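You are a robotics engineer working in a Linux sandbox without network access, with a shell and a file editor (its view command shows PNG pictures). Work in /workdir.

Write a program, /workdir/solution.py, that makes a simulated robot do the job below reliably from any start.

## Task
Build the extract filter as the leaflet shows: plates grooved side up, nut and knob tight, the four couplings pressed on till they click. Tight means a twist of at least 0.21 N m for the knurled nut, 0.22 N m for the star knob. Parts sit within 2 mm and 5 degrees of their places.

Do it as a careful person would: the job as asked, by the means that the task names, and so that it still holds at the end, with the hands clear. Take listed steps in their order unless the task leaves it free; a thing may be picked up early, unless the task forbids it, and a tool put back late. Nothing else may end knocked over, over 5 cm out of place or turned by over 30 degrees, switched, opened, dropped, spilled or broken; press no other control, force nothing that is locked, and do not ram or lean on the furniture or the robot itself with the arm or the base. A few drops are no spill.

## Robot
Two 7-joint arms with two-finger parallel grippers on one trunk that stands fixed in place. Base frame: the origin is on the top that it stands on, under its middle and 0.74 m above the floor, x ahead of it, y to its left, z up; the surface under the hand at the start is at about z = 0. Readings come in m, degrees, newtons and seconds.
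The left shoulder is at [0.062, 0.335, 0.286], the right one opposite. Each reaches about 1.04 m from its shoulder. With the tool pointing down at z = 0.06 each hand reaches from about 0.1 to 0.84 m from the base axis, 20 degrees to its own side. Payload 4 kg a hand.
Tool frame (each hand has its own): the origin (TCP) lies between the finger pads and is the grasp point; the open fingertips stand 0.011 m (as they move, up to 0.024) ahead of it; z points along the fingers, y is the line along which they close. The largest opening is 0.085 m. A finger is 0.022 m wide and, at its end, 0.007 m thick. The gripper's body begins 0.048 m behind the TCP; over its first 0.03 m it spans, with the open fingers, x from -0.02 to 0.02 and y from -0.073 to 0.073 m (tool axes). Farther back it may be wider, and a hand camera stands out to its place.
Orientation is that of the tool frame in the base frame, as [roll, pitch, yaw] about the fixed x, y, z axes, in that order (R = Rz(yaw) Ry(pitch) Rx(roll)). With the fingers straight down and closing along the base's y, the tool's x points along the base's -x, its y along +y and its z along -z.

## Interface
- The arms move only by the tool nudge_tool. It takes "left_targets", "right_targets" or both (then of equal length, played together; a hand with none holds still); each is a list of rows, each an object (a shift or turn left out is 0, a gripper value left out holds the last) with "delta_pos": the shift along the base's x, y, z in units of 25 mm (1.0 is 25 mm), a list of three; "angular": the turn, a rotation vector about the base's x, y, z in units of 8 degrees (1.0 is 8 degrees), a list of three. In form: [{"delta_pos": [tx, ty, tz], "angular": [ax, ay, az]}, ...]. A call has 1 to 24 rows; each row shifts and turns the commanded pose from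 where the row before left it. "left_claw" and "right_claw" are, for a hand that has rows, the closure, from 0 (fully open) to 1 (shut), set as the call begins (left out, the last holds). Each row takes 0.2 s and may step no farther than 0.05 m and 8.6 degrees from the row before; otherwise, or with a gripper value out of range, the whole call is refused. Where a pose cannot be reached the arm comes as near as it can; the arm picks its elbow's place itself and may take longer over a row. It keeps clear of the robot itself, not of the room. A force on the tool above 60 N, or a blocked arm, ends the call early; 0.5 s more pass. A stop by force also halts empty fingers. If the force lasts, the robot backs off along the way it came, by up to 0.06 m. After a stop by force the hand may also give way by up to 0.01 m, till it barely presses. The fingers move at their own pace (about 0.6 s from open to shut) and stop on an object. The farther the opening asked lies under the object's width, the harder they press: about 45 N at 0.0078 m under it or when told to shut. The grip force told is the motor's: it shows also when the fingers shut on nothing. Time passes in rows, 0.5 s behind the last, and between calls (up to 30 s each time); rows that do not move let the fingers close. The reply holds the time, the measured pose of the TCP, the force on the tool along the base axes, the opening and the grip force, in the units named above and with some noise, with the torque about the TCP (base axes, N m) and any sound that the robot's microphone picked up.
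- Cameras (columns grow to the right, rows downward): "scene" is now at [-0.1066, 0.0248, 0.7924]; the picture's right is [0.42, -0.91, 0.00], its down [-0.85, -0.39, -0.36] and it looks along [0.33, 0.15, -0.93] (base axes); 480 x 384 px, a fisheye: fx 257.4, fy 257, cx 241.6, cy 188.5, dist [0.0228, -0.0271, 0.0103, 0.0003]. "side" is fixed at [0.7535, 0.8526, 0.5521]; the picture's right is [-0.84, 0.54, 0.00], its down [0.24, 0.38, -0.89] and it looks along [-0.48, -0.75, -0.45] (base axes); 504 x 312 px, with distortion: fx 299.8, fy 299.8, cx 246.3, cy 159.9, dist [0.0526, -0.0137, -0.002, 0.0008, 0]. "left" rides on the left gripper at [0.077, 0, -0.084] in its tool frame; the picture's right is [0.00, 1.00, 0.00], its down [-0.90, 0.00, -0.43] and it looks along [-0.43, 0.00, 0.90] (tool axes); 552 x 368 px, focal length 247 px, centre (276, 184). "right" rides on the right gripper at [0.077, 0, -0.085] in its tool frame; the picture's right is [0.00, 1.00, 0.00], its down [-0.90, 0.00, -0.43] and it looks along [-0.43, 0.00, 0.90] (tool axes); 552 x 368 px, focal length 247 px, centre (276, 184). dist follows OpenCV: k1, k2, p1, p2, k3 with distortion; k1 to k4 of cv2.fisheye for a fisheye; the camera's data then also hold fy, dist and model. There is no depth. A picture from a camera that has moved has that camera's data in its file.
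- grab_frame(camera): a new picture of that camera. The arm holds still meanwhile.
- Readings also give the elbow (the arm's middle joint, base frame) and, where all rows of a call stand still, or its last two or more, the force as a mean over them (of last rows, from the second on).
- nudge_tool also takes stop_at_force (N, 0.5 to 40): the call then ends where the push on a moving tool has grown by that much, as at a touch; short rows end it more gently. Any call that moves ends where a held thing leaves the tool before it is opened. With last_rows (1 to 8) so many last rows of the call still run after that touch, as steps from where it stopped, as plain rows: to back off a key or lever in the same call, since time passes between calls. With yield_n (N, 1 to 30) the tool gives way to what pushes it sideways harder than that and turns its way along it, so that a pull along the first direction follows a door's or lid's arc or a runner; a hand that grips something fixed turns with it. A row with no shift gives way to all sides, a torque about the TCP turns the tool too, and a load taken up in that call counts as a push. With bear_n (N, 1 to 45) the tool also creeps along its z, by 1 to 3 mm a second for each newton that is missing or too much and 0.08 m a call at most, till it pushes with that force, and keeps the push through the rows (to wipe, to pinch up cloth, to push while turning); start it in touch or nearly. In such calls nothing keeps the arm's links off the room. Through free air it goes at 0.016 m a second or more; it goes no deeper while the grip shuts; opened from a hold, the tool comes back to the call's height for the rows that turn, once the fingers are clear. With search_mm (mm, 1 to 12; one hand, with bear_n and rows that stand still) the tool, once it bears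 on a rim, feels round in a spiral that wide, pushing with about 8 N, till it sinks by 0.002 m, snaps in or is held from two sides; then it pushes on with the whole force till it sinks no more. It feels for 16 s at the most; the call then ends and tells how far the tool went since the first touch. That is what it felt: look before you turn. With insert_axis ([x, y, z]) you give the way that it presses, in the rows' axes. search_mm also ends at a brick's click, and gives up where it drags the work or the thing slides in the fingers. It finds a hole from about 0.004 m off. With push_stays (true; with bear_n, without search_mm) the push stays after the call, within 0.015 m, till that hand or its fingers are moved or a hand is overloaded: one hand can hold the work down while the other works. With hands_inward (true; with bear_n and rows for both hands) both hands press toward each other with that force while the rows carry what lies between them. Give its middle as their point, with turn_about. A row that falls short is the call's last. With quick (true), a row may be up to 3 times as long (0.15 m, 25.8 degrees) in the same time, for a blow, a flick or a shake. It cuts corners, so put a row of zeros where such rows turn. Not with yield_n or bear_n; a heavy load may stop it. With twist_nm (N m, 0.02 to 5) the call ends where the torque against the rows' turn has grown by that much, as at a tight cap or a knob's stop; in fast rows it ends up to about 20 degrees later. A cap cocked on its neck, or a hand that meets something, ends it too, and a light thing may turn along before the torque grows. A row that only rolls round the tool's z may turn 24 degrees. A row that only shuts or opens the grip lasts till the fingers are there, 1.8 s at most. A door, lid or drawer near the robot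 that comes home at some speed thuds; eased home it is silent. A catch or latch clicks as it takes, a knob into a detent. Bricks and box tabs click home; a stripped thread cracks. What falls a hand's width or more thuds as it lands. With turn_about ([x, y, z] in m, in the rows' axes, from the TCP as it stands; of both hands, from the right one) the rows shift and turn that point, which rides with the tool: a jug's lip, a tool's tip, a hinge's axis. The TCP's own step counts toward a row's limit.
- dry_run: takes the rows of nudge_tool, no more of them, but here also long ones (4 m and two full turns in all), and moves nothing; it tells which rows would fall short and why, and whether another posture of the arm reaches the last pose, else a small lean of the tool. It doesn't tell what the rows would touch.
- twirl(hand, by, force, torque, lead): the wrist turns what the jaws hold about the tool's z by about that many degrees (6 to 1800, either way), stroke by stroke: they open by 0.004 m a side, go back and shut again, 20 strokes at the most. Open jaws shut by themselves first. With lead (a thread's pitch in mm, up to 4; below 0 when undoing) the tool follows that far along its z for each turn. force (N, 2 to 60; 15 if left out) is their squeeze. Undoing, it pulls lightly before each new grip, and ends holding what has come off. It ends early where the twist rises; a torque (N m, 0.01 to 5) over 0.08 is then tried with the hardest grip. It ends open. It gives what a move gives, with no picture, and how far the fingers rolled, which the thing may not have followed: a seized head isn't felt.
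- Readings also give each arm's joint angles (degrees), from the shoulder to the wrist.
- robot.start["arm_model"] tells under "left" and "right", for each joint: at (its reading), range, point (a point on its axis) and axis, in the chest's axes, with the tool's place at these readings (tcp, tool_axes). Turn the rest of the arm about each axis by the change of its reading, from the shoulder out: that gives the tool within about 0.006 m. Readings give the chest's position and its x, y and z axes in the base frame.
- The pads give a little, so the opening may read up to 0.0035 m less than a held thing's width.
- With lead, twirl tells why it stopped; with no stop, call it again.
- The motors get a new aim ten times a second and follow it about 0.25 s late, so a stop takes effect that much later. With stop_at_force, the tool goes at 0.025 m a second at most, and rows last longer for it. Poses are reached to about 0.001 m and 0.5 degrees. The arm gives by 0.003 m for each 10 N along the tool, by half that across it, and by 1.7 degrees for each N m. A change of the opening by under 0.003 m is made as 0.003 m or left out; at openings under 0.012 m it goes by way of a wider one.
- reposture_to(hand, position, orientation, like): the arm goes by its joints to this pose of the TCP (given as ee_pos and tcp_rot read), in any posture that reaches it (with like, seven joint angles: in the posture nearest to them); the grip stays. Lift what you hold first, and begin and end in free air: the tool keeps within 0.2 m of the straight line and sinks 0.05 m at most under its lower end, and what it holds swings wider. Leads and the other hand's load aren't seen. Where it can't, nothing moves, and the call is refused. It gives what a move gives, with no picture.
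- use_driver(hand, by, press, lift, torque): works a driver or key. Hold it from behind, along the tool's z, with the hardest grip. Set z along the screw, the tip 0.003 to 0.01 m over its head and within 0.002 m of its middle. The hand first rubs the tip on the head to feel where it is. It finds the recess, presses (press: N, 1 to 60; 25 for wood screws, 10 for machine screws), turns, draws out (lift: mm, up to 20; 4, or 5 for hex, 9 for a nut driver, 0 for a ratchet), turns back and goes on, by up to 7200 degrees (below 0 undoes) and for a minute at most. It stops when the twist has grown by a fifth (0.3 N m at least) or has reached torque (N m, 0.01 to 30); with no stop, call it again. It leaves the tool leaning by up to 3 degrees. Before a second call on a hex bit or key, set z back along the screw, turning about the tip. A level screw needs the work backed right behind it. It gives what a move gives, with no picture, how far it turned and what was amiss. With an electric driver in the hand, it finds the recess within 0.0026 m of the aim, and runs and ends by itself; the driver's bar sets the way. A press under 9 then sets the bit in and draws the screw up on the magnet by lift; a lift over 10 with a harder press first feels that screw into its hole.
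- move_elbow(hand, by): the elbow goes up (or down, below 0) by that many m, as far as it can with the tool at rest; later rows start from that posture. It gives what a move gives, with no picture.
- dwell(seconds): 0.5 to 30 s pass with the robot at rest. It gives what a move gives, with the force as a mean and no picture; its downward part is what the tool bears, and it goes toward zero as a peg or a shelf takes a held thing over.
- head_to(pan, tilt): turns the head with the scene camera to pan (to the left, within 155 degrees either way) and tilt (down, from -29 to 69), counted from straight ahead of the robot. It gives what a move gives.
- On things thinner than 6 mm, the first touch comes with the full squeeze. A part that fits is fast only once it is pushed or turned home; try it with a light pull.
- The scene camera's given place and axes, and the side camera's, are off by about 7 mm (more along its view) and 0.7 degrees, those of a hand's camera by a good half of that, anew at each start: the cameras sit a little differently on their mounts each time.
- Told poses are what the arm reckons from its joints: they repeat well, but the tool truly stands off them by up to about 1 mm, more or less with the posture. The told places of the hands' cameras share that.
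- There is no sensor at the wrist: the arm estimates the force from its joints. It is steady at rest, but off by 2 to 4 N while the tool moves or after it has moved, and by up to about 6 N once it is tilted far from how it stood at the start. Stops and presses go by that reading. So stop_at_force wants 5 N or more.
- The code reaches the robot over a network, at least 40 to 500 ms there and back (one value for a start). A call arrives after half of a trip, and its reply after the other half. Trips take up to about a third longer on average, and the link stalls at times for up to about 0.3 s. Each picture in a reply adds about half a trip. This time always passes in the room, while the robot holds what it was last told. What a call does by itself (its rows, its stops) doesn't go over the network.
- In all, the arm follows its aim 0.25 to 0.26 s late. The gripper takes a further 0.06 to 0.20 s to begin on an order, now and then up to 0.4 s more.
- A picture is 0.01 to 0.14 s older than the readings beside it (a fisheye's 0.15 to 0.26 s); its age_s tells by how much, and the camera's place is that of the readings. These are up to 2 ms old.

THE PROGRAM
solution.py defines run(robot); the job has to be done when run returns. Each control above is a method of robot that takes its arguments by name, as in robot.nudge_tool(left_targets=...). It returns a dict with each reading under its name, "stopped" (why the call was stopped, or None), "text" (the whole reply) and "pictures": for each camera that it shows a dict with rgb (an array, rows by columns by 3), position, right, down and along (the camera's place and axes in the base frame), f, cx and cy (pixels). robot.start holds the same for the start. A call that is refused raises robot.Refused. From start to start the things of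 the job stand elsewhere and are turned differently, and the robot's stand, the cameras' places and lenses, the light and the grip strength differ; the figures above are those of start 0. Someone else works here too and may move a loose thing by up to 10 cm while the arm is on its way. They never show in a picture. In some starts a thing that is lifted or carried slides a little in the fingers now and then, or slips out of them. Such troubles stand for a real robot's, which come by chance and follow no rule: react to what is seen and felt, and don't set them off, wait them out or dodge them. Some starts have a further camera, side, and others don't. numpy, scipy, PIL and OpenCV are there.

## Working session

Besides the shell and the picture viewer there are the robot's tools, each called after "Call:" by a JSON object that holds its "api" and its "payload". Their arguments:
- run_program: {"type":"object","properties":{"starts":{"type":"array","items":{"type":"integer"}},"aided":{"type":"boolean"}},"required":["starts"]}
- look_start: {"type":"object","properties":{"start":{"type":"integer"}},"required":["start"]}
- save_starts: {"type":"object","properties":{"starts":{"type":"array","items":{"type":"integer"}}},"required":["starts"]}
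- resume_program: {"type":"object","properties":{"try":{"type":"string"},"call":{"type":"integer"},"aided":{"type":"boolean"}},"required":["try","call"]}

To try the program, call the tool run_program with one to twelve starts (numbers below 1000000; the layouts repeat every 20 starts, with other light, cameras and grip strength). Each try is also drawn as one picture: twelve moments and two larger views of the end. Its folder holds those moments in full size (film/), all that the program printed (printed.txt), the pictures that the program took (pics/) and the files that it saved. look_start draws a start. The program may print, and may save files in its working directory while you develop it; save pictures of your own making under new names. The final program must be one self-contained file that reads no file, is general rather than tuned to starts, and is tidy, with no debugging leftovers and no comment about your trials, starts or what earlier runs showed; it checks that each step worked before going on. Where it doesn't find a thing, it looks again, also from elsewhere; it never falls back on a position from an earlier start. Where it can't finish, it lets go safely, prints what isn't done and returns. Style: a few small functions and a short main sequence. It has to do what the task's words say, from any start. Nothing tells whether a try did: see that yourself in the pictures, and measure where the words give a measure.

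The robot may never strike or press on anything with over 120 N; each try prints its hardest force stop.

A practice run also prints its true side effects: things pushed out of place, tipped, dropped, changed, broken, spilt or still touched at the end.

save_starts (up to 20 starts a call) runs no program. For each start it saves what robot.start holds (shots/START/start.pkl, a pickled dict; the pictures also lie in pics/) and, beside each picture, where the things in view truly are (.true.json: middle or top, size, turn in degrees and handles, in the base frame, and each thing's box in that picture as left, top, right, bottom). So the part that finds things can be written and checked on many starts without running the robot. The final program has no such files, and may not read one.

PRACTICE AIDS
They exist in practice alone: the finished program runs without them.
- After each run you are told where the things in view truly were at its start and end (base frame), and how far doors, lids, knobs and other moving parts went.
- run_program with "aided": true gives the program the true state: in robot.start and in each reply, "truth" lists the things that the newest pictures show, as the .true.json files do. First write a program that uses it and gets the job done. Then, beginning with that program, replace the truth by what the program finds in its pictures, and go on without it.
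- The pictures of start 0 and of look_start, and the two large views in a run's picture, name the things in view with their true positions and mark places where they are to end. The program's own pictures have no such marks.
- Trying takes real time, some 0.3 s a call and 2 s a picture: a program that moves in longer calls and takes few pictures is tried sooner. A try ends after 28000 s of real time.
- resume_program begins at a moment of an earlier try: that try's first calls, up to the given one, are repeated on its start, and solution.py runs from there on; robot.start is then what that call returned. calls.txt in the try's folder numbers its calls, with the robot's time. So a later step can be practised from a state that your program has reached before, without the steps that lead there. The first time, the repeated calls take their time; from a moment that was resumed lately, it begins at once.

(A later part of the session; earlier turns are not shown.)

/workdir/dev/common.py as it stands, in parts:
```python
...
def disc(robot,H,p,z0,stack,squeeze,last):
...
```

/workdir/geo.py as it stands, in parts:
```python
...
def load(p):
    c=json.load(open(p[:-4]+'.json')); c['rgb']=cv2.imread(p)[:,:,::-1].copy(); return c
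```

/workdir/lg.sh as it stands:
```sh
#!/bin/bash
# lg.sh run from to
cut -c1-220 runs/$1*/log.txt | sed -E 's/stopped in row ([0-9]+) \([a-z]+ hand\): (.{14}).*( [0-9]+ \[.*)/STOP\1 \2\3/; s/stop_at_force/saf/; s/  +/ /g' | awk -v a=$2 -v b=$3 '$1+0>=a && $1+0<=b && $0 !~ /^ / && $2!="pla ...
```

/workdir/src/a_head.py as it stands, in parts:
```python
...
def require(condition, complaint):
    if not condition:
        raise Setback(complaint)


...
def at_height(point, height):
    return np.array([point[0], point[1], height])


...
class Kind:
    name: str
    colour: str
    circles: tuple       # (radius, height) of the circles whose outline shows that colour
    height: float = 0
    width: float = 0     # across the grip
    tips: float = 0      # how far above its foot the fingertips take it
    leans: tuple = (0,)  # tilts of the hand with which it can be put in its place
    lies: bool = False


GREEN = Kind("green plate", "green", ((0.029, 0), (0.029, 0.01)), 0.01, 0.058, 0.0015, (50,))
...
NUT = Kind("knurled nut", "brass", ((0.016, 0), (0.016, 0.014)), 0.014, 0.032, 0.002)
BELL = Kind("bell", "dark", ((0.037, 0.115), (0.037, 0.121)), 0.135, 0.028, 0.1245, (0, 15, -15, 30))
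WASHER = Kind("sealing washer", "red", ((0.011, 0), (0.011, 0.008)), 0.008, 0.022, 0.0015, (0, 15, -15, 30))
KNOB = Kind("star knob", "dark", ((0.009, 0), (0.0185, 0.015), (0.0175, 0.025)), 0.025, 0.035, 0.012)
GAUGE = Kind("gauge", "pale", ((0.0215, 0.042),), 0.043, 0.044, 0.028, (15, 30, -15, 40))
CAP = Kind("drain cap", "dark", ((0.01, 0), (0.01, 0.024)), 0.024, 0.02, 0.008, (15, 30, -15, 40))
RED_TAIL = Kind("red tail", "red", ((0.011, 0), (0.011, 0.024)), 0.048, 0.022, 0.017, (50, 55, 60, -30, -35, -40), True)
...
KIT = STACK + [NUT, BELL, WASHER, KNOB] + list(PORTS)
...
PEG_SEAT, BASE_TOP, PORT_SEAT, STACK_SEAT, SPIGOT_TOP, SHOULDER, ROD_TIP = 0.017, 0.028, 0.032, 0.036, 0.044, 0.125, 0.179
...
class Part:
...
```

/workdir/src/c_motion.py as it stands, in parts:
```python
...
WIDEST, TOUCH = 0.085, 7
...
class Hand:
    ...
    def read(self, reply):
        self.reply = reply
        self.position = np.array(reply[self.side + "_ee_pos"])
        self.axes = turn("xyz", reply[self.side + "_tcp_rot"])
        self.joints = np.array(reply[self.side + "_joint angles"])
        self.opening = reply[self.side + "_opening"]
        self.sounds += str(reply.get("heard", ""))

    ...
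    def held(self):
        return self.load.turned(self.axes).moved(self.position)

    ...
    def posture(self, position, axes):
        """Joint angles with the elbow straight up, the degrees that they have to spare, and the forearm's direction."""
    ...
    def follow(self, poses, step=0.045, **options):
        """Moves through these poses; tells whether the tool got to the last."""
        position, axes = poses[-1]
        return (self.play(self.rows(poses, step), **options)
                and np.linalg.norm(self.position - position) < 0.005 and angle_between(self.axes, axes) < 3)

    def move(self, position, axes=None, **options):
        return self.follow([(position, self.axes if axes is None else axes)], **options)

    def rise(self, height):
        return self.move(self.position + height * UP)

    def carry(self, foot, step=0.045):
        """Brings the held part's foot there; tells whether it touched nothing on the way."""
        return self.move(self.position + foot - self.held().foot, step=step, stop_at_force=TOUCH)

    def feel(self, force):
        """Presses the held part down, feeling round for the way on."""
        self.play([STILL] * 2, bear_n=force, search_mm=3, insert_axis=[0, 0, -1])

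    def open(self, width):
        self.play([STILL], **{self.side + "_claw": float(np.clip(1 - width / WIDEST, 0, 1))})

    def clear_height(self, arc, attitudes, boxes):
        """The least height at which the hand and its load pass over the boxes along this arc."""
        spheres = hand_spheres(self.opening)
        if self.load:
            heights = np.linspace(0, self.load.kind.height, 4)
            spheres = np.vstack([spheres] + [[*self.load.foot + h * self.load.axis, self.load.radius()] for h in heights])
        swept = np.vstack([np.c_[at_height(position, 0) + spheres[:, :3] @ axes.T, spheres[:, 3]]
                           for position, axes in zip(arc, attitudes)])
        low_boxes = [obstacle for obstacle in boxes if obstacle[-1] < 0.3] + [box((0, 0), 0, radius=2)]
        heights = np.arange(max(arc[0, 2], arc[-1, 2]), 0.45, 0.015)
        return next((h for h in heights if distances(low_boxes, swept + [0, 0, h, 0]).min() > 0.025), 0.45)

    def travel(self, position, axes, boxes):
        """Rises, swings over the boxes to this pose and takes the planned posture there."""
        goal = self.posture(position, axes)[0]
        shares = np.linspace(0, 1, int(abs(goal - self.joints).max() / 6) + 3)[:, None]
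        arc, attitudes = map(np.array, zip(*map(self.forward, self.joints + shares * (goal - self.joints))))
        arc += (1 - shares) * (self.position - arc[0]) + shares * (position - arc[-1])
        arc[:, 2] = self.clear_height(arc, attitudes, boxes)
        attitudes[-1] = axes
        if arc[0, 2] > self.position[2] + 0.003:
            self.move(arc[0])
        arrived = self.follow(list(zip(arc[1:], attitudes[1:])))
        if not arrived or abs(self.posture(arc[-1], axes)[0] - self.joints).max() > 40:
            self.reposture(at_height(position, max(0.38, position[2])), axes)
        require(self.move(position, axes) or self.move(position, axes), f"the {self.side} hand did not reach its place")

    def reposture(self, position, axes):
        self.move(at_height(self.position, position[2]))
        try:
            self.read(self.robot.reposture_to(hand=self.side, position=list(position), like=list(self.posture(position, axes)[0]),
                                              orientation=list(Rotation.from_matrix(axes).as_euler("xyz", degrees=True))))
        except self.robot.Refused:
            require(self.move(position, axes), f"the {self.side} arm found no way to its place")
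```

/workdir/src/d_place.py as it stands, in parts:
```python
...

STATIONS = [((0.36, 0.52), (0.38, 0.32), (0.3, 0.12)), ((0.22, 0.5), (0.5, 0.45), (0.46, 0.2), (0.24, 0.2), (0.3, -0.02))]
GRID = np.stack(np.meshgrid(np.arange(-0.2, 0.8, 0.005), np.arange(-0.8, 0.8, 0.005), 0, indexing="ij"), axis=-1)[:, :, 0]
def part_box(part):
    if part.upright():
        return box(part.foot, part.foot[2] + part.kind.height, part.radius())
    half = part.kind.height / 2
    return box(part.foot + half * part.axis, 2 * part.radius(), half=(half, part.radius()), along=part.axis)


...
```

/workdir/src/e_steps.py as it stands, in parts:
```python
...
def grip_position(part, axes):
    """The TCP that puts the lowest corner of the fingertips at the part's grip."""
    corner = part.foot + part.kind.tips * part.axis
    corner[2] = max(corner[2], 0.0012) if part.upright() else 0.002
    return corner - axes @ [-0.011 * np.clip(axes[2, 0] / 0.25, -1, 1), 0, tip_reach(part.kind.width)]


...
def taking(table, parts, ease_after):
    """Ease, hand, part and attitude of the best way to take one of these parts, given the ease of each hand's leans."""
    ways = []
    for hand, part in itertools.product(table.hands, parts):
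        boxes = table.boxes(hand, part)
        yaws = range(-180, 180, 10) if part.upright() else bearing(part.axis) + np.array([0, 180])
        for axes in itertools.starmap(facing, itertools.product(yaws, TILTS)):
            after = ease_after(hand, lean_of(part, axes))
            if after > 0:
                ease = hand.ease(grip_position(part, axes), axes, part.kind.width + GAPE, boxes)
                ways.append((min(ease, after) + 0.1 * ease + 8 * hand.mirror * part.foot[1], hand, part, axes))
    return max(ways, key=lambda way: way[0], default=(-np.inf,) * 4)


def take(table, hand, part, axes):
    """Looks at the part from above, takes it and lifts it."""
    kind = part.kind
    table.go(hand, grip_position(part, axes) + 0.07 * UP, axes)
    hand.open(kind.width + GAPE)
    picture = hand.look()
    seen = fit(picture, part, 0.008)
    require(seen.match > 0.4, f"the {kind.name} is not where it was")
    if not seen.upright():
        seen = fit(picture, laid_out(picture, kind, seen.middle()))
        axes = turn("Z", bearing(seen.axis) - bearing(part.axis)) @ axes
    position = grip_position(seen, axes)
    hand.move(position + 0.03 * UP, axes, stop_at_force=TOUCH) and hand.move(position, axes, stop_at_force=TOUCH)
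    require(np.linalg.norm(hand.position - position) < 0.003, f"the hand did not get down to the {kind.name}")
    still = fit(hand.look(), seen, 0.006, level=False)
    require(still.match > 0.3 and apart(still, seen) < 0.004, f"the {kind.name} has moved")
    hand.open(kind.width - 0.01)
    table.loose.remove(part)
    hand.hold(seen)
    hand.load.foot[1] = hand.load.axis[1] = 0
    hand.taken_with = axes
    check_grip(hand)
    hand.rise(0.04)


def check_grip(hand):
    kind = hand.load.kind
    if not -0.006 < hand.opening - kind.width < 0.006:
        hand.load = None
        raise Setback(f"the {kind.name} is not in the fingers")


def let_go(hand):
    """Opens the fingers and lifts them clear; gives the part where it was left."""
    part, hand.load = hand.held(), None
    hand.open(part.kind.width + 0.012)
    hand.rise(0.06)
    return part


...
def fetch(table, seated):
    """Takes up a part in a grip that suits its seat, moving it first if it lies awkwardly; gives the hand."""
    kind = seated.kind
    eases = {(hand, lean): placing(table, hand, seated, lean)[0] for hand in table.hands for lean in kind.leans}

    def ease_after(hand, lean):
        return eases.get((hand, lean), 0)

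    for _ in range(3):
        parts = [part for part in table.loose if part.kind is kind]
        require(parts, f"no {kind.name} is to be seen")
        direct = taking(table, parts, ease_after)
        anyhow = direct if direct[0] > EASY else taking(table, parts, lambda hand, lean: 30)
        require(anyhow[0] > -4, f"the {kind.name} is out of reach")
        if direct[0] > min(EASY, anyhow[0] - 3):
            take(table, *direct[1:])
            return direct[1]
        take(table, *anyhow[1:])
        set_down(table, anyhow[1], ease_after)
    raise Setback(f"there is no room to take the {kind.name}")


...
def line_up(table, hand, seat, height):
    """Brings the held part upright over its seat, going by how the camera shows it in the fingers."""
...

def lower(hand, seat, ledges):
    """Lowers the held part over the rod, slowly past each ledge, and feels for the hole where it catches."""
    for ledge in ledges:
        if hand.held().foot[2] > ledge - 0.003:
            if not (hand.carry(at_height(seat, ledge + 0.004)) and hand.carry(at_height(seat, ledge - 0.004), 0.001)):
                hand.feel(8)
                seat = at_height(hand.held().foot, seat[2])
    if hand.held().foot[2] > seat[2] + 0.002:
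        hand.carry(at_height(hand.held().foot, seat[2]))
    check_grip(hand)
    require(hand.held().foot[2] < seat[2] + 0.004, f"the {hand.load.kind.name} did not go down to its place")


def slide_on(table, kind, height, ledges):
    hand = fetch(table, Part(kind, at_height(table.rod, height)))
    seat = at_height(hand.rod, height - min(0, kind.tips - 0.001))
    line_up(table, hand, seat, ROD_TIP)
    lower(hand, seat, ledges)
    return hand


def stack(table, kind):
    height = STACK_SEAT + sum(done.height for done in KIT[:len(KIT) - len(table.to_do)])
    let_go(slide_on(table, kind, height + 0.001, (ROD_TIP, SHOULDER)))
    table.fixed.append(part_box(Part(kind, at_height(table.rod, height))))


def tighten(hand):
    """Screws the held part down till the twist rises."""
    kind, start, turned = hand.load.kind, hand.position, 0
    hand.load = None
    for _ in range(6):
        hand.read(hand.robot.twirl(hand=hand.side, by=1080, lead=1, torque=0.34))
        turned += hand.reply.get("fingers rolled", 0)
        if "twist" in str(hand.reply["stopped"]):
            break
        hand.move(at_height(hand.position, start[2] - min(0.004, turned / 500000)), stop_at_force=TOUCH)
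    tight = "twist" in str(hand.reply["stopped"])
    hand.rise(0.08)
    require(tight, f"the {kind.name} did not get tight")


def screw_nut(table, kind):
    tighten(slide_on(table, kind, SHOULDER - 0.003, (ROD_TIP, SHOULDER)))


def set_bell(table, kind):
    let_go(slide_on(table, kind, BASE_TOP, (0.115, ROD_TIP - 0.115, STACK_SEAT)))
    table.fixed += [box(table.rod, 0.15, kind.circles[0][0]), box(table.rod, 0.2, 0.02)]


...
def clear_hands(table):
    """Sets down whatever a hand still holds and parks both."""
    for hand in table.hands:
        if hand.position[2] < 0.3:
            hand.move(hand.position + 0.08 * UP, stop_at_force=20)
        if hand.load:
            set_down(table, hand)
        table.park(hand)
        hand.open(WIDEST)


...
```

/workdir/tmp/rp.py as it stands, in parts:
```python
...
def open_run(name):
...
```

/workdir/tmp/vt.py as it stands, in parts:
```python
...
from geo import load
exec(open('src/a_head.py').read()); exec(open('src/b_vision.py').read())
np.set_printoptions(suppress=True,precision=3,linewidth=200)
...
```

```bash
cd /workdir
python3 - <<'E'
def sub(f,*pairs):
    s=open(f).read()
    for a,b in pairs:
        assert s.count(a)==1,(f,a,s.count(a)); s=s.replace(a,b)
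    open(f,'w').write(s)
open('/workdir/sub.py','w').write('''def sub(f,*pairs):
    s=open(f).read()
    for a,b in pairs:
        assert s.count(a)==1,(f,a,s.count(a)); s=s.replace(a,b)
    open(f,'w').write(s)
def between(f,a,b,new):
    s=open(f).read(); i=s.index(a); j=s.index(b,i+1) if b else len(s); open(f,'w').write(s[:i]+new+s[j:])
''')
from sub import between
sub('src/a_head.py',
('    lies: bool = False\n','    lies: bool = False\n    squeeze: float = 0.01\n'),
('((0.037, 0.115), (0.037, 0.121)), 0.135, 0.028, 0.1245, (0, 15, -15, 30))','((0.0365, 0.1075), (0.0365, 0.116)), 0.135, 0.028, 0.121, (0, 15, 30))'),
('0.022, 0.0015, (0, 15, -15, 30))','0.022, 0.0015, (15, 30, 40, 50), squeeze=0.0018)'),
('((0.009, 0), (0.0185, 0.015), (0.0175, 0.025))','((0.01, 0), (0.0183, 0.0145), (0.018, 0.022))'),
('((0.0215, 0.042),)','((0.0218, 0.041),)'),
('((0.01, 0), (0.01, 0.024))','((0.0097, 0), (0.0097, 0.0225))'))
sub('src/c_motion.py',
('''        return self.move(self.position + foot - self.held().foot, step=step, stop_at_force=TOUCH)
''','''        shift = foot - self.held().foot
        shift[:2] -= np.clip(shift[:2] / 2, -0.0005, 0.0005)  # the arm's own scatter is only half made up for
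        return self.move(self.position + shift, step=step, stop_at_force=TOUCH)
'''),
('heights = np.arange(max(arc[0, 2], arc[-1, 2]), 0.45, 0.015)','heights = np.arange(arc[:, 2].min(), 0.45, 0.015)'))
between('src/c_motion.py','    def travel(',None,'''    def travel(self, position, axes, boxes):
        """Rises, swings over the boxes to this pose and comes down to it."""
        goal = self.posture(position, axes)[0]
        shares = np.linspace(0, 1, int(abs(goal - self.joints).max() / 6) + 3)[:, None]
        arc, attitudes = map(np.array, zip(*map(self.forward, self.joints + shares * (goal - self.joints))))
        arc += (1 - shares) * (self.position - arc[0]) + shares * (position - arc[-1])
        arc[:, 2] = np.linspace(self.position[2], min(position[2], self.position[2] + 0.4), len(arc))
        height = self.clear_height(arc, attitudes, boxes)
        arc[:, 2], attitudes[-1] = np.maximum(arc[:, 2], height), axes
        if height > self.position[2] + 0.003:
            self.move(arc[0])
        arrived = self.follow(list(zip(arc[1:], attitudes[1:]))) or self.move(arc[-1], axes)
        if not arrived or abs(self.posture(arc[-1], axes)[0] - self.joints).max() > 60:
            self.reposture(at_height(position, max(0.3, position[2], height + 0.05)), axes)
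        require(self.move(position, axes) or self.move(position, axes), f"the {self.side} hand did not reach its place")

    def reposture(self, position, axes):
        """Goes to this pose by the joints, well above the table, and takes the planned posture there."""
        self.move(at_height(self.position, max(0.33, self.position[2])))
        try:
            self.read(self.robot.reposture_to(hand=self.side, position=list(position), like=list(self.posture(position, axes)[0]),
                                              orientation=list(Rotation.from_matrix(axes).as_euler("xyz", degrees=True))))
        except self.robot.Refused:
            self.move(position, axes)
        require(np.linalg.norm(self.position - position) < 0.02, f"the {self.side} arm found no way to its place")


''')
sub('src/c_motion.py',('min(position[2], self.position[2] + 0.4)','position[2]'))
sub('src/e_steps.py',
('ways.append((min(ease, after) + 0.1 * ease + 8 * hand.mirror * part.foot[1], hand, part, axes))',
 '''across = max(0, -hand.mirror * part.foot[1] - 0.1)
                ways.append((min(ease, after) + 0.05 * ease - 30 * across, hand, part, axes))'''),
('hand.open(kind.width - 0.01)','hand.open(kind.width - kind.squeeze)'),
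('''        return eases.get((hand, lean), 0)
''','''        return min(eases.get((hand, lean), 0), 12 + abs(lean) / 10)
'''),
('taking(table, parts, lambda hand, lean: 30)','taking(table, parts, lambda hand, lean: 20)'),
('''    let_go(slide_on(table, kind, BASE_TOP, (0.115, ROD_TIP - 0.115, STACK_SEAT)))
''','''    let_go(slide_on(table, kind, BASE_TOP, ()))
'''))
between('src/e_steps.py','def lower(','def tighten(','''def lower(hand, seat, ledges):
    """Lowers the held part over the rod, slowly past each ledge, and feels for the hole where it catches."""
    stages = [stage for ledge in ledges for stage in ((ledge + 0.008, 0.045), (ledge + 0.005, 0.002),
                                                      (ledge + 0.002, 0.002), (ledge - 0.004, 0.001))]
    for height, step in stages + [(seat[2], 0.045)] * 2:
        if hand.held().foot[2] > height + 0.0015 and not hand.carry(at_height(seat, height), step):
            if hand.held().foot[2] > seat[2] + 0.002:
                hand.feel(8)
                seat = at_height(hand.held().foot, seat[2])
    check_grip(hand)
    return hand.held().foot[2] < seat[2] + 0.004


def bring_to_rod(table, kind, height):
    """Fetches a part and lines it up over the rod; gives the hand and the seat."""
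    hand = fetch(table, Part(kind, at_height(table.rod, height)))
    seat = at_height(hand.rod, height - min(0, kind.tips - 0.001))
    line_up(table, hand, seat, ROD_TIP)
    return hand, seat


def slide_on(table, kind, height, ledges):
    hand, seat = bring_to_rod(table, kind, height)
    require(lower(hand, seat, ledges), f"the {kind.name} did not go down to its place")
    return hand


def push_down(hand, top):
    """Lets go of a disc that sticks askew on the rod, and follows it down with the fingertips."""
    require(hand.held().foot[2] < SHOULDER - 0.006, f"the {hand.load.kind.name} did not pass the rod's shoulder")
    disc, hand.load = hand.held(), None
    hand.open(0.07)
    hand.rise(0.025)
    hand.open(0.04)
    fingertips = Part(replace(disc.kind, width=0.04, tips=0.001), at_height(disc.foot, top))
    position = grip_position(fingertips, hand.axes)
    hand.move(position, stop_at_force=TOUCH)
    seated = hand.position[2] < position[2] + 0.003
    hand.rise(0.06)
    require(seated, f"the {disc.kind.name} hangs on the rod")


def stack(table, kind):
    height = STACK_SEAT + sum(done.height for done in KIT[:len(KIT) - len(table.to_do)])
    hand, seat = bring_to_rod(table, kind, height + 0.001)
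    if lower(hand, seat, (SHOULDER,)):
        let_go(hand)
    else:
        push_down(hand, height + kind.height)
    table.fixed.append(part_box(Part(kind, at_height(table.rod, height))))


''')
sub('src/e_steps.py',('SHOULDER - 0.003, (ROD_TIP, SHOULDER)))','SHOULDER - 0.004, (SHOULDER,)))'))
sub('src/d_place.py',('(0.24, 0.2), (0.3, -0.02))]','(0.26, 0.2), (0.36, 0.02))]'))
E
./build.sh dev/log.py
```

```text
956 solution.py
```

Call:
{"api": "run_program", "payload": {"starts": [0,1,2,3,4,5,6,7,8,9]}}

```text
start 0: the program ran to its end; ended at 1596 s after 683 calls; force stops 0; side effects: none; picture: runs/021_start0/film.png
truly, at the start (base frame, m): outlet plate middle [0.262, -0.102, 0.005], turned 9.0 degrees; filter pad middle [0.226, 0.486, 0.019], turned -95.0 degrees; inlet plate middle [0.018, -0.226, 0.005], turned 73.0 degrees; filter pad middle [0.218, 0.398, 0.019], turned -95.0 degrees; outlet plate middle [0.409, -0.135, 0.005], turned 78.0 degrees; filter pad middle [0.21, 0.31, 0.019], turned -95.0 degrees; inlet plate middle [0.127, 0.208, 0.005], turned 64.0 degrees; filter pad middle [0.302, 0.434, 0.019], turned -95.0 degrees; outlet plate middle [0.112, -0.044, 0.005], turned -75.0 degrees; filter pad middle [0.293, 0.347, 0.019], turned -95.0 degrees; pressure disc middle [0.266, -0.245, 0.005], turned 150.0 degrees; filter bell middle [0.532, -0.192, 0.068], turned 133.0 degrees; sealing washer middle [0.461, -0.298, 0.004], turned -111.0 degrees; knurled nut middle [0.167, 0.062, 0.007], turned 64.0 degrees; star knob middle [0.394, -0.389, 0.013], turned -110.0 degrees; inlet tail middle [0.411, 0.437, 0.011], turned -135.0 degrees
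truly, at the end (base frame, m): outlet plate middle [0.29, 0.11, 0.069], turned -100.0 degrees; filter pad middle [0.29, 0.11, 0.104], turned -56.0 degrees; inlet plate middle [0.29, 0.11, 0.083], turned 162.0 degrees; filter pad middle [0.29, 0.11, 0.076], turned -73.0 degrees; outlet plate middle [0.29, 0.11, 0.041], turned -41.0 degrees; filter pad middle [0.29, 0.11, 0.048], turned -95.0 degrees; inlet plate middle [0.291, 0.11, 0.055], turned 45.0 degrees; filter pad middle [0.29, 0.11, 0.09], turned -56.0 degrees; outlet plate middle [0.29, 0.11, 0.097], turned -165.0 degrees; filter pad middle [0.29, 0.11, 0.062], turned -73.0 degrees; pressure disc middle [0.289, 0.11, 0.111], turned 10.0 degrees; filter bell middle [0.29, 0.111, 0.096], turned 173.0 degrees; knurled nut middle [0.29, 0.11, 0.123], turned 21.0 degrees; star knob middle [0.29, 0.11, 0.184], turned 145.0 degrees; inlet tail middle [0.289, 0.236, 0.057], turned 84.0 degrees; pressure gauge middle [0.29, 0.185, 0.053], turned -144.0 degrees
531 Setback: the red tail did not click
622 Setback: the blue tail did not click

start 1: the program ran to its end; ended at 879 s after 434 calls; force stops 8, the hardest at 114 N; side effects: none; picture: runs/021_start1/film.png
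truly, at the start (base frame, m): outlet plate middle [0.045, -0.197, 0.005], turned 16.0 degrees; filter pad middle [0.178, 0.371, 0.019], turned -74.0 degrees; inlet plate middle [0.201, -0.156, 0.005], turned 92.0 degrees; filter pad middle [0.201, 0.286, 0.019], turned -74.0 degrees; outlet plate middle [0.242, -0.354, 0.005], turned 63.0 degrees; filter pad middle [0.225, 0.201, 0.019], turned -74.0 degrees; inlet plate middle [0.392, 0.06, 0.005], turned -126.0 degrees; filter pad middle [0.266, 0.35, 0.019], turned -74.0 degrees; outlet plate middle [0.486, -0.375, 0.005], turned 66.0 degrees; filter pad middle [0.29, 0.265, 0.019], turned -74.0 degrees; pressure disc middle [0.351, -0.372, 0.005], turned -15.0 degrees; filter bell middle [0.378, -0.203, 0.068], turned -64.0 degrees; sealing washer middle [0.334, -0.282, 0.004], turned -111.0 degrees; knurled nut middle [0.156, -0.034, 0.007], turned -18.0 degrees; star knob middle [0.406, -0.05, 0.013], turned 179.0 degrees; inlet tail middle [0.532, 0.452, 0.011], turned -49.0 degrees
truly, at the end (base frame, m): outlet plate middle [0.29, 0.009, 0.041], turned -125.0 degrees; filter pad middle [0.178, 0.371, 0.019], turned -75.0 degrees; inlet plate middle [0.29, 0.01, 0.055], turned 92.0 degrees; filter pad middle [0.29, 0.01, 0.076], turned -70.0 degrees; outlet plate middle [0.087, -0.422, 0.005], turned 135.0 degrees; filter pad middle [0.29, 0.01, 0.048], turned -85.0 degrees; inlet plate middle [0.29, 0.01, 0.082], turned -73.0 degrees; filter pad middle [0.29, 0.011, 0.089], turned -57.0 degrees; outlet plate middle [0.29, 0.01, 0.069], turned -43.0 degrees; filter pad middle [0.29, 0.01, 0.062], turned -64.0 degrees; pressure disc middle [0.281, -0.51, 0.005], turned 98.0 degrees; filter bell middle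 [0.217, -0.159, 0.068], turned -122.0 degrees; knurled nut middle [0.156, -0.034, 0.007], turned -18.0 degrees; star knob middle [0.357, -0.059, 0.013], turned 158.0 degrees; inlet tail middle [0.532, 0.452, 0.011], turned -49.0 degrees; pressure gauge middle [0.396, 0.497, 0.021], turned -33.0 degrees
293 Setback: the left hand did not reach its place
337 Setback: the right hand did not reach its place
369 Setback: the right hand did not reach its place
406 Setback: no green plate is to be seen
430 Setback: no green plate is to be seen
430 Not fitted: green plate, filter pad, pressure disc, knurled nut, bell, sealing washer, star knob, gauge, drain cap, red tail, blue tail

start 2: the program ran to its end; ended at 1212 s after 643 calls; force stops 0; side effects: none; picture: runs/021_start2/film.png
truly, at the start (base frame, m): outlet plate middle [0.372, -0.152, 0.005], turned 148.0 degrees; filter pad middle [0.246, 0.433, 0.019], turned -90.0 degrees; inlet plate middle [0.252, -0.172, 0.005], turned 70.0 degrees; filter pad middle [0.246, 0.345, 0.019], turned -90.0 degrees; outlet plate middle [0.181, -0.347, 0.005], turned -48.0 degrees; filter pad middle [0.247, 0.257, 0.019], turned -90.0 degrees; inlet plate middle [0.195, -0.028, 0.005], turned 115.0 degrees; filter pad middle [0.326, 0.39, 0.019], turned -90.0 degrees; outlet plate middle [0.071, -0.097, 0.005], turned -175.0 degrees; filter pad middle [0.326, 0.302, 0.019], turned -90.0 degrees; pressure disc middle [0.386, -0.378, 0.005], turned -23.0 degrees; filter bell middle [0.388, -0.003, 0.068], turned -46.0 degrees; sealing washer middle [0.215, -0.262, 0.004], turned -171.0 degrees; knurled nut middle [0.288, -0.245, 0.007], turned -8.0 degrees; star knob middle [0.468, -0.47, 0.013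], turned 107.0 degrees; inlet tail middle [0.554, 0.218, 0.011], turned -142.0 degrees
truly, at the end (base frame, m): outlet plate middle [0.29, 0.01, 0.069], turned -43.0 degrees; filter pad middle [0.324, 0.109, 0.03], turned -135.0 degrees; inlet plate middle [0.29, 0.009, 0.055], turned -61.0 degrees; filter pad middle [0.431, 0.281, 0.002], turned 7.0 degrees; outlet plate middle [0.289, 0.01, 0.102], turned -90.0 degrees; filter pad middle [0.29, 0.01, 0.048], turned 48.0 degrees; inlet plate middle [0.29, 0.01, 0.082], turned -10.0 degrees; filter pad middle [0.29, 0.01, 0.075], turned -100.0 degrees; outlet plate middle [0.289, 0.01, 0.041], turned 85.0 degrees; filter pad middle [0.29, 0.01, 0.062], turned 72.0 degrees; pressure disc middle [0.29, 0.01, 0.092], turned 49.0 degrees; filter bell middle [0.388, -0.003, 0.068], turned -46.0 degrees; knurled nut middle [0.288, -0.245, 0.007], turned -8.0 degrees; star knob middle [0.468, -0.47, 0.013], turned 107.0 degrees; inlet tail middle [0.554, 0.218, 0.011], turned -142.0 degrees; pressure gauge middle [0.411, 0.098, 0.021], turned -100.0 degrees
122 Setback: the orange plate has moved
360 Setback: the filter pad is not in the fingers
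412 Setback: the filter pad is not in the fingers
517 Setback: no filter pad is to be seen
543 Setback: no filter pad is to be seen
579 Setback: no filter pad is to be seen
603 Setback: no filter pad is to be seen
639 Setback: no filter pad is to be seen
639 Not fitted: filter pad, pressure disc, knurled nut, bell, sealing washer, star knob, gauge, drain cap, red tail, blue tail

start 3: the program ran to its end; ended at 847 s after 481 calls; force stops 0; side effects: none; picture: runs/021_start3/film.png
truly, at the start (base frame, m): outlet plate middle [0.121, 0.217, 0.005], turned -8.0 degrees; filter pad middle [0.202, 0.556, 0.019], turned -93.0 degrees; inlet plate middle [0.118, 0.078, 0.005], turned -163.0 degrees; filter pad middle [0.196, 0.468, 0.019], turned -93.0 degrees; outlet plate middle [0.19, -0.318, 0.005], turned 42.0 degrees; filter pad middle [0.191, 0.38, 0.019], turned -93.0 degrees; inlet plate middle [0.009, -0.094, 0.005], turned -82.0 degrees; filter pad middle [0.279, 0.507, 0.019], turned -93.0 degrees; outlet plate middle [0.376, -0.004, 0.005], turned 70.0 degrees; filter pad middle [0.273, 0.419, 0.019], turned -93.0 degrees; pressure disc middle [0.273, -0.216, 0.005], turned -128.0 degrees; filter bell middle [0.333, -0.313, 0.068], turned 92.0 degrees; sealing washer middle [0.301, -0.059, 0.004], turned 64.0 degrees; knurled nut middle [0.343, 0.118, 0.007], turned 2.0 degrees; star knob middle [0.227, -0.084, 0.013], turned 34.0 degrees; inlet tail middle [0.016, 0.447, 0.011], turned -51.0 degrees
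truly, at the end (base frame, m): outlet plate middle [0.24, 0.16, 0.069], turned -19.0 degrees; filter pad middle [0.24, 0.16, 0.103], turned -12.0 degrees; inlet plate middle [0.24, 0.16, 0.055], turned -178.0 degrees; filter pad middle [0.24, 0.16, 0.075], turned -42.0 degrees; outlet plate middle [0.241, 0.16, 0.096], turned 161.0 degrees; filter pad middle [0.24, 0.16, 0.048], turned -61.0 degrees; inlet plate middle [0.241, 0.16, 0.082], turned -22.0 degrees; filter pad middle [0.24, 0.16, 0.089], turned 5.0 degrees; outlet plate middle [0.241, 0.16, 0.041], turned -51.0 degrees; filter pad middle [0.24, 0.16, 0.062], turned -41.0 degrees; pressure disc middle [0.273, -0.216, 0.005], turned -128.0 degrees; filter bell middle [0.333, -0.313, 0.068], turned 92.0 degrees; sealing washer middle [0.301, -0.059, 0.004], turned 64.0 degrees; knurled nut middle [0.343, 0.118, 0.007], turned 2.0 degrees; star knob middle [0.227, -0.084, 0.013], turned 34.0 degrees; inlet tail middle [0.016, 0.447, 0.011], turned -51.0 degrees
331 Setback: the pressure disc is not where it was
373 Setback: the pressure disc is not where it was
403 Setback: the pressure disc is not where it was
445 Setback: the pressure disc is not where it was
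475 Setback: the pressure disc is not where it was
475 Not fitted: pressure disc, knurled nut, bell, sealing washer, star knob, gauge, drain cap, red tail, blue tail

start 4: the program ran to its end; ended at 1276 s after 621 calls; force stops 10, the hardest at 92 N; side effects: none; picture: runs/021_start4/film.png
truly, at the start (base frame, m): outlet plate middle [0.201, 0.095, 0.005], turned -82.0 degrees; filter pad middle [0.309, 0.559, 0.019], turned -97.0 degrees; inlet plate middle [0.39, 0.065, 0.005], turned -127.0 degrees; filter pad middle [0.299, 0.471, 0.019], turned -97.0 degrees; outlet plate middle [0.117, 0.039, 0.005], turned 75.0 degrees; filter pad middle [0.289, 0.384, 0.019], turned -97.0 degrees; inlet plate middle [0.294, -0.085, 0.005], turned -85.0 degrees; filter pad middle [0.383, 0.506, 0.019], turned -97.0 degrees; outlet plate middle [0.391, -0.073, 0.005], turned -8.0 degrees; filter pad middle [0.373, 0.419, 0.019], turned -97.0 degrees; pressure disc middle [0.078, -0.164, 0.005], turned -136.0 degrees; filter bell middle [0.574, -0.292, 0.068], turned 62.0 degrees; sealing washer middle [0.365, -0.424, 0.004], turned 130.0 degrees; knurled nut middle [0.39, -0.182, 0.007], turned 117.0 degrees; star knob middle [0.461, -0.219, 0.013], turned 92.0 degrees; inlet tail middle [0.12, 0.245, 0.011], turned 177.0 degrees
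truly, at the end (base frame, m): outlet plate middle [0.29, 0.11, 0.097], turned -131.0 degrees; filter pad middle [0.29, 0.109, 0.09], turned 44.0 degrees; inlet plate middle [0.29, 0.109, 0.083], turned -88.0 degrees; filter pad middle [0.29, 0.11, 0.104], turned -46.0 degrees; outlet plate middle [0.289, 0.11, 0.069], turned 56.0 degrees; filter pad middle [0.29, 0.11, 0.048], turned -45.0 degrees; filter pad middle [0.29, 0.11, 0.076], turned 54.0 degrees; outlet plate middle [0.29, 0.11, 0.041], turned 11.0 degrees; filter pad middle [0.29, 0.11, 0.062], turned -45.0 degrees; pressure disc middle [0.29, 0.111, 0.111], turned 114.0 degrees; filter bell middle [0.29, 0.11, 0.096], turned -117.0 degrees; sealing washer middle [0.365, -0.424, 0.004], turned 130.0 degrees; knurled nut middle [0.29, 0.11, 0.122], turned -171.0 degrees; star knob middle [0.461, -0.219, 0.013], turned 92.0 degrees; inlet tail middle [0.12, 0.245, 0.011], turned 177.0 degrees; pressure gauge middle [0.523, 0.589, 0.021], turned -87.0 degrees
228 Setback: the hand did not get down to the orange plate
464 Setback: the right hand did not reach its place
496 Setback: the right hand did not reach its place
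540 Setback: the right hand did not reach its place
571 Setback: the right hand did not reach its place
614 Setback: the right hand did not reach its place
614 Not fitted: sealing washer, star knob, gauge, drain cap, red tail, blue tail

start 5: the program ran to its end; ended at 782 s after 480 calls; force stops 10, the hardest at 107 N; side effects: none; picture: runs/021_start5/film.png
truly, at the start (base frame, m): outlet plate middle [0.186, 0.008, 0.005], turned -174.0 degrees; filter pad middle [0.246, 0.395, 0.019], turned -91.0 degrees; inlet plate middle [0.538, -0.261, 0.005], turned 78.0 degrees; filter pad middle [0.244, 0.307, 0.019], turned -91.0 degrees; outlet plate middle [0.596, -0.394, 0.005], turned 21.0 degrees; filter pad middle [0.243, 0.219, 0.019], turned -91.0 degrees; inlet plate middle [0.196, -0.342, 0.005], turned 136.0 degrees; filter pad middle [0.325, 0.349, 0.019], turned -91.0 degrees; outlet plate middle [0.397, -0.316, 0.005], turned 171.0 degrees; filter pad middle [0.323, 0.261, 0.019], turned -91.0 degrees; pressure disc middle [0.185, -0.488, 0.005], turned 161.0 degrees; filter bell middle [0.416, -0.132, 0.068], turned -113.0 degrees; sealing washer middle [0.284, -0.167, 0.004], turned -89.0 degrees; knurled nut middle [0.428, -0.024, 0.007], turned 142.0 degrees; star knob middle [0.22, -0.164, 0.013], turned -13.0 degrees; inlet tail middle [0.552, 0.279, 0.011], turned 106.0 degrees
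truly, at the end (base frame, m): outlet plate middle [0.29, 0.01, 0.096], turned -128.0 degrees; filter pad middle [0.29, 0.01, 0.103], turned -52.0 degrees; inlet plate middle [0.29, 0.01, 0.055], turned 134.0 degrees; filter pad middle [0.29, 0.01, 0.075], turned -71.0 degrees; outlet plate middle [0.29, 0.01, 0.041], turned -94.0 degrees; inlet plate middle [0.291, 0.01, 0.082], turned 126.0 degrees; filter pad middle [0.29, 0.009, 0.089], turned -52.0 degrees; outlet plate middle [0.291, 0.01, 0.069], turned 32.0 degrees; filter pad middle [0.29, 0.01, 0.062], turned -72.0 degrees; pressure disc middle [0.185, -0.488, 0.005], turned 161.0 degrees; filter bell middle [0.416, -0.132, 0.068], turned -113.0 degrees; knurled nut middle [0.428, -0.024, 0.007], turned 142.0 degrees; star knob middle [0.22, -0.164, 0.013], turned -13.0 degrees; inlet tail middle [0.552, 0.279, 0.011], turned 106.0 degrees; pressure gauge middle [0.429, 0.327, 0.021], turned 115.0 degrees; drain cap middle [0.449, 0.195, 0.012], turned -46.0 degrees
334 Setback: the right hand did not reach its place
375 Setback: the right hand did not reach its place
404 Setback: the right hand did not reach its place
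445 Setback: the right hand did not reach its place
474 Setback: the right hand did not reach its place
474 Not fitted: pressure disc, knurled nut, bell, sealing washer, star knob, gauge, drain cap, red tail, blue tail

start 6: the program ran to its end; ended at 1565 s after 724 calls; force stops 0; side effects: none; picture: runs/021_start6/film.png
truly, at the start (base frame, m): outlet plate middle [0.197, -0.211, 0.005], turned 132.0 degrees; filter pad middle [0.186, 0.404, 0.019], turned -96.0 degrees; inlet plate middle [0.152, -0.451, 0.005], turned -3.0 degrees; filter pad middle [0.177, 0.317, 0.019], turned -96.0 degrees; outlet plate middle [0.578, -0.38, 0.005], turned -60.0 degrees; filter pad middle [0.168, 0.229, 0.019], turned -96.0 degrees; inlet plate middle [0.423, 0.009, 0.005], turned -36.0 degrees; filter pad middle [0.261, 0.352, 0.019], turned -96.0 degrees; outlet plate middle [0.059, -0.214, 0.005], turned -65.0 degrees; filter pad middle [0.252, 0.265, 0.019], turned -96.0 degrees; pressure disc middle [0.362, -0.493, 0.005], turned 123.0 degrees; filter bell middle [0.316, -0.205, 0.068], turned 19.0 degrees; sealing washer middle [0.414, -0.273, 0.004], turned -139.0 degrees; knurled nut middle [0.442, -0.075, 0.007], turned 18.0 degrees; star knob middle [0.333, -0.381, 0.013], turned 154.0 degrees; inlet tail middle [0.413, 0.147, 0.011], turned 97.0 degrees
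truly, at the end (base frame, m): outlet plate middle [0.289, 0.01, 0.097], turned 95.0 degrees; filter pad middle [0.29, 0.01, 0.104], turned -75.0 degrees; inlet plate middle [0.291, 0.01, 0.083], turned 58.0 degrees; filter pad middle [0.29, 0.01, 0.076], turned -96.0 degrees; outlet plate middle [0.29, 0.01, 0.041], turned 172.0 degrees; filter pad middle [0.29, 0.01, 0.048], turned -105.0 degrees; inlet plate middle [0.29, 0.01, 0.055], turned 176.0 degrees; filter pad middle [0.29, 0.01, 0.09], turned -72.0 degrees; outlet plate middle [0.29, 0.01, 0.069], turned -75.0 degrees; filter pad middle [0.29, 0.01, 0.062], turned -96.0 degrees; pressure disc middle [0.291, 0.01, 0.111], turned 72.0 degrees; filter bell middle [0.29, 0.01, 0.096], turned 161.0 degrees; sealing washer middle [0.29, 0.009, 0.167], turned -169.0 degrees; knurled nut middle [0.29, 0.01, 0.123], turned -13.0 degrees; star knob middle [0.533, -0.429, 0.017], turned 90.0 degrees; inlet tail middle [0.413, 0.147, 0.011], turned 97.0 degrees
487 Setback: the star knob is not in the fingers
554 Setback: the star knob did not get tight
614 Setback: the star knob did not get tight
685 Setback: the star knob did not get tight
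718 Setback: the star knob is not in the fingers
718 Not fitted: star knob, gauge, drain cap, red tail, blue tail

start 7: the program ran to its end; ended at 705 s after 411 calls; force stops 10, the hardest at 106 N; side effects: none; picture: runs/021_start7/film.png
truly, at the start (base frame, m): outlet plate middle [0.166, -0.026, 0.005], turned 137.0 degrees; filter pad middle [0.227, 0.376, 0.019], turned -64.0 degrees; inlet plate middle [0.131, -0.152, 0.005], turned -103.0 degrees; filter pad middle [0.265, 0.297, 0.019], turned -64.0 degrees; outlet plate middle [0.215, -0.348, 0.005], turned 32.0 degrees; filter pad middle [0.303, 0.218, 0.019], turned -64.0 degrees; inlet plate middle [0.476, -0.363, 0.005], turned -104.0 degrees; filter pad middle [0.318, 0.371, 0.019], turned -64.0 degrees; outlet plate middle [0.184, -0.502, 0.005], turned 9.0 degrees; filter pad middle [0.356, 0.292, 0.019], turned -64.0 degrees; pressure disc middle [0.313, -0.215, 0.005], turned 156.0 degrees; filter bell middle [0.35, -0.338, 0.068], turned -96.0 degrees; sealing washer middle [0.362, 0.003, 0.004], turned 128.0 degrees; knurled nut middle [0.45, -0.074, 0.007], turned 86.0 degrees; star knob middle [0.016, -0.104, 0.013], turned 39.0 degrees; inlet tail middle [0.433, 0.009, 0.011], turned 69.0 degrees
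truly, at the end (base frame, m): outlet plate middle [0.29, 0.01, 0.041], turned 166.0 degrees; filter pad middle [0.227, 0.376, 0.019], turned -64.0 degrees; inlet plate middle [0.291, 0.01, 0.055], turned -63.0 degrees; filter pad middle [0.29, 0.01, 0.076], turned -43.0 degrees; outlet plate middle [0.29, 0.009, 0.069], turned -20.0 degrees; filter pad middle [0.29, 0.01, 0.048], turned -56.0 degrees; inlet plate middle [0.291, 0.01, 0.082], turned 156.0 degrees; filter pad middle [0.291, 0.01, 0.089], turned -35.0 degrees; outlet plate middle [0.184, -0.502, 0.005], turned 9.0 degrees; filter pad middle [0.29, 0.01, 0.062], turned -43.0 degrees; pressure disc middle [0.313, -0.215, 0.005], turned 156.0 degrees; filter bell middle [0.35, -0.338, 0.068], turned -96.0 degrees; sealing washer middle [0.362, 0.003, 0.004], turned 128.0 degrees; knurled nut middle [0.45, -0.074, 0.007], turned 86.0 degrees; star knob middle [0.016, -0.104, 0.013], turned 39.0 degrees; inlet tail middle [0.433, 0.009, 0.011], turned 69.0 degrees
269 Setback: the right hand did not reach its place
310 Setback: the right hand did not reach its place
338 Setback: the right hand did not reach its place
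378 Setback: the right hand did not reach its place
406 Setback: the right hand did not reach its place
406 Not fitted: green plate, filter pad, pressure disc, knurled nut, bell, sealing washer, star knob, gauge, drain cap, red tail, blue tail

start 8: the program ran to its end; ended at 1754 s after 685 calls; force stops 0; side effects: none; picture: runs/021_start8/film.png
truly, at the start (base frame, m): outlet plate middle [0.454, -0.5, 0.005], turned -71.0 degrees; filter pad middle [0.221, 0.439, 0.019], turned -88.0 degrees; inlet plate middle [0.163, -0.265, 0.005], turned -151.0 degrees; filter pad middle [0.224, 0.351, 0.019], turned -88.0 degrees; outlet plate middle [0.2, -0.007, 0.005], turned 89.0 degrees; filter pad middle [0.227, 0.263, 0.019], turned -88.0 degrees; inlet plate middle [0.346, -0.482, 0.005], turned -59.0 degrees; filter pad middle [0.302, 0.398, 0.019], turned -88.0 degrees; outlet plate middle [0.357, -0.281, 0.005], turned -46.0 degrees; filter pad middle [0.306, 0.31, 0.019], turned -88.0 degrees; pressure disc middle [0.5, -0.372, 0.005], turned 119.0 degrees; filter bell middle [0.406, 0.015, 0.068], turned -179.0 degrees; sealing washer middle [0.318, -0.369, 0.004], turned 175.0 degrees; knurled nut middle [0.242, -0.306, 0.007], turned -173.0 degrees; star knob middle [0.234, -0.409, 0.013], turned 136.0 degrees; inlet tail middle [0.158, 0.07, 0.011], turned -152.0 degrees
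truly, at the end (base frame, m): outlet plate middle [0.291, 0.01, 0.041], turned 1.0 degrees; filter pad middle [0.29, 0.009, 0.09], turned 120.0 degrees; inlet plate middle [0.289, 0.01, 0.083], turned 87.0 degrees; filter pad middle [0.29, 0.01, 0.104], turned -65.0 degrees; outlet plate middle [0.29, 0.01, 0.097], turned 108.0 degrees; filter pad middle [0.29, 0.01, 0.048], turned 39.0 degrees; inlet plate middle [0.29, 0.01, 0.055], turned 11.0 degrees; filter pad middle [0.29, 0.011, 0.076], turned 33.0 degrees; outlet plate middle [0.29, 0.01, 0.069], turned 164.0 degrees; filter pad middle [0.29, 0.01, 0.062], turned 72.0 degrees; pressure disc middle [0.29, 0.011, 0.111], turned 139.0 degrees; filter bell middle [0.29, 0.01, 0.096], turned -178.0 degrees; knurled nut middle [0.29, 0.01, 0.123], turned -103.0 degrees; star knob middle [0.29, 0.01, 0.184], turned -84.0 degrees; inlet tail middle [0.29, 0.136, 0.057], turned 55.0 degrees; pressure gauge middle [0.29, 0.085, 0.053], turned 80.0 degrees
492 Setback: the star knob has moved

start 9: the program ran to its end; ended at 1444 s after 647 calls; force stops 0; side effects: none; picture: runs/021_start9/film.png
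truly, at the start (base frame, m): outlet plate middle [0.415, 0.016, 0.005], turned -155.0 degrees; filter pad middle [0.224, 0.495, 0.019], turned -94.0 degrees; inlet plate middle [0.275, -0.086, 0.005], turned -139.0 degrees; filter pad middle [0.218, 0.407, 0.019], turned -94.0 degrees; outlet plate middle [0.582, -0.145, 0.005], turned 38.0 degrees; filter pad middle [0.211, 0.319, 0.019], turned -94.0 degrees; inlet plate middle [0.134, 0.117, 0.005], turned 165.0 degrees; filter pad middle [0.301, 0.445, 0.019], turned -94.0 degrees; outlet plate middle [0.471, -0.198, 0.005], turned -92.0 degrees; filter pad middle [0.294, 0.357, 0.019], turned -94.0 degrees; pressure disc middle [0.469, -0.405, 0.005], turned -40.0 degrees; filter bell middle [0.355, -0.239, 0.068], turned 6.0 degrees; sealing washer middle [0.031, -0.126, 0.004], turned -46.0 degrees; knurled nut middle [0.416, -0.102, 0.007], turned 101.0 degrees; star knob middle [0.09, -0.224, 0.013], turned -167.0 degrees; inlet tail middle [0.222, 0.592, 0.011], turned 87.0 degrees
truly, at the end (base frame, m): outlet plate middle [0.291, 0.11, 0.069], turned -134.0 degrees; filter pad middle [0.29, 0.11, 0.104], turned -55.0 degrees; inlet plate middle [0.29, 0.11, 0.083], turned -139.0 degrees; filter pad middle [0.29, 0.11, 0.076], turned -73.0 degrees; outlet plate middle [0.291, 0.11, 0.041], turned 30.0 degrees; filter pad middle [0.29, 0.11, 0.048], turned -85.0 degrees; inlet plate middle [0.291, 0.11, 0.055], turned 124.0 degrees; filter pad middle [0.29, 0.11, 0.09], turned -43.0 degrees; outlet plate middle [0.29, 0.11, 0.097], turned -63.0 degrees; filter pad middle [0.29, 0.11, 0.062], turned -64.0 degrees; pressure disc middle [0.291, 0.11, 0.111], turned -122.0 degrees; filter bell middle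 [0.29, 0.109, 0.096], turned -113.0 degrees; knurled nut middle [0.29, 0.11, 0.123], turned -165.0 degrees; star knob middle [0.29, 0.11, 0.184], turned 169.0 degrees; inlet tail middle [0.222, 0.592, 0.011], turned 87.0 degrees; pressure gauge middle [0.29, 0.185, 0.053], turned 165.0 degrees
473 Setback: the drain cap has moved
521 Setback: the drain cap has moved
557 Setback: the drain cap has moved
605 Setback: the drain cap has moved
641 Setback: the drain cap has moved
641 Not fitted: drain cap, red tail, blue tail
```

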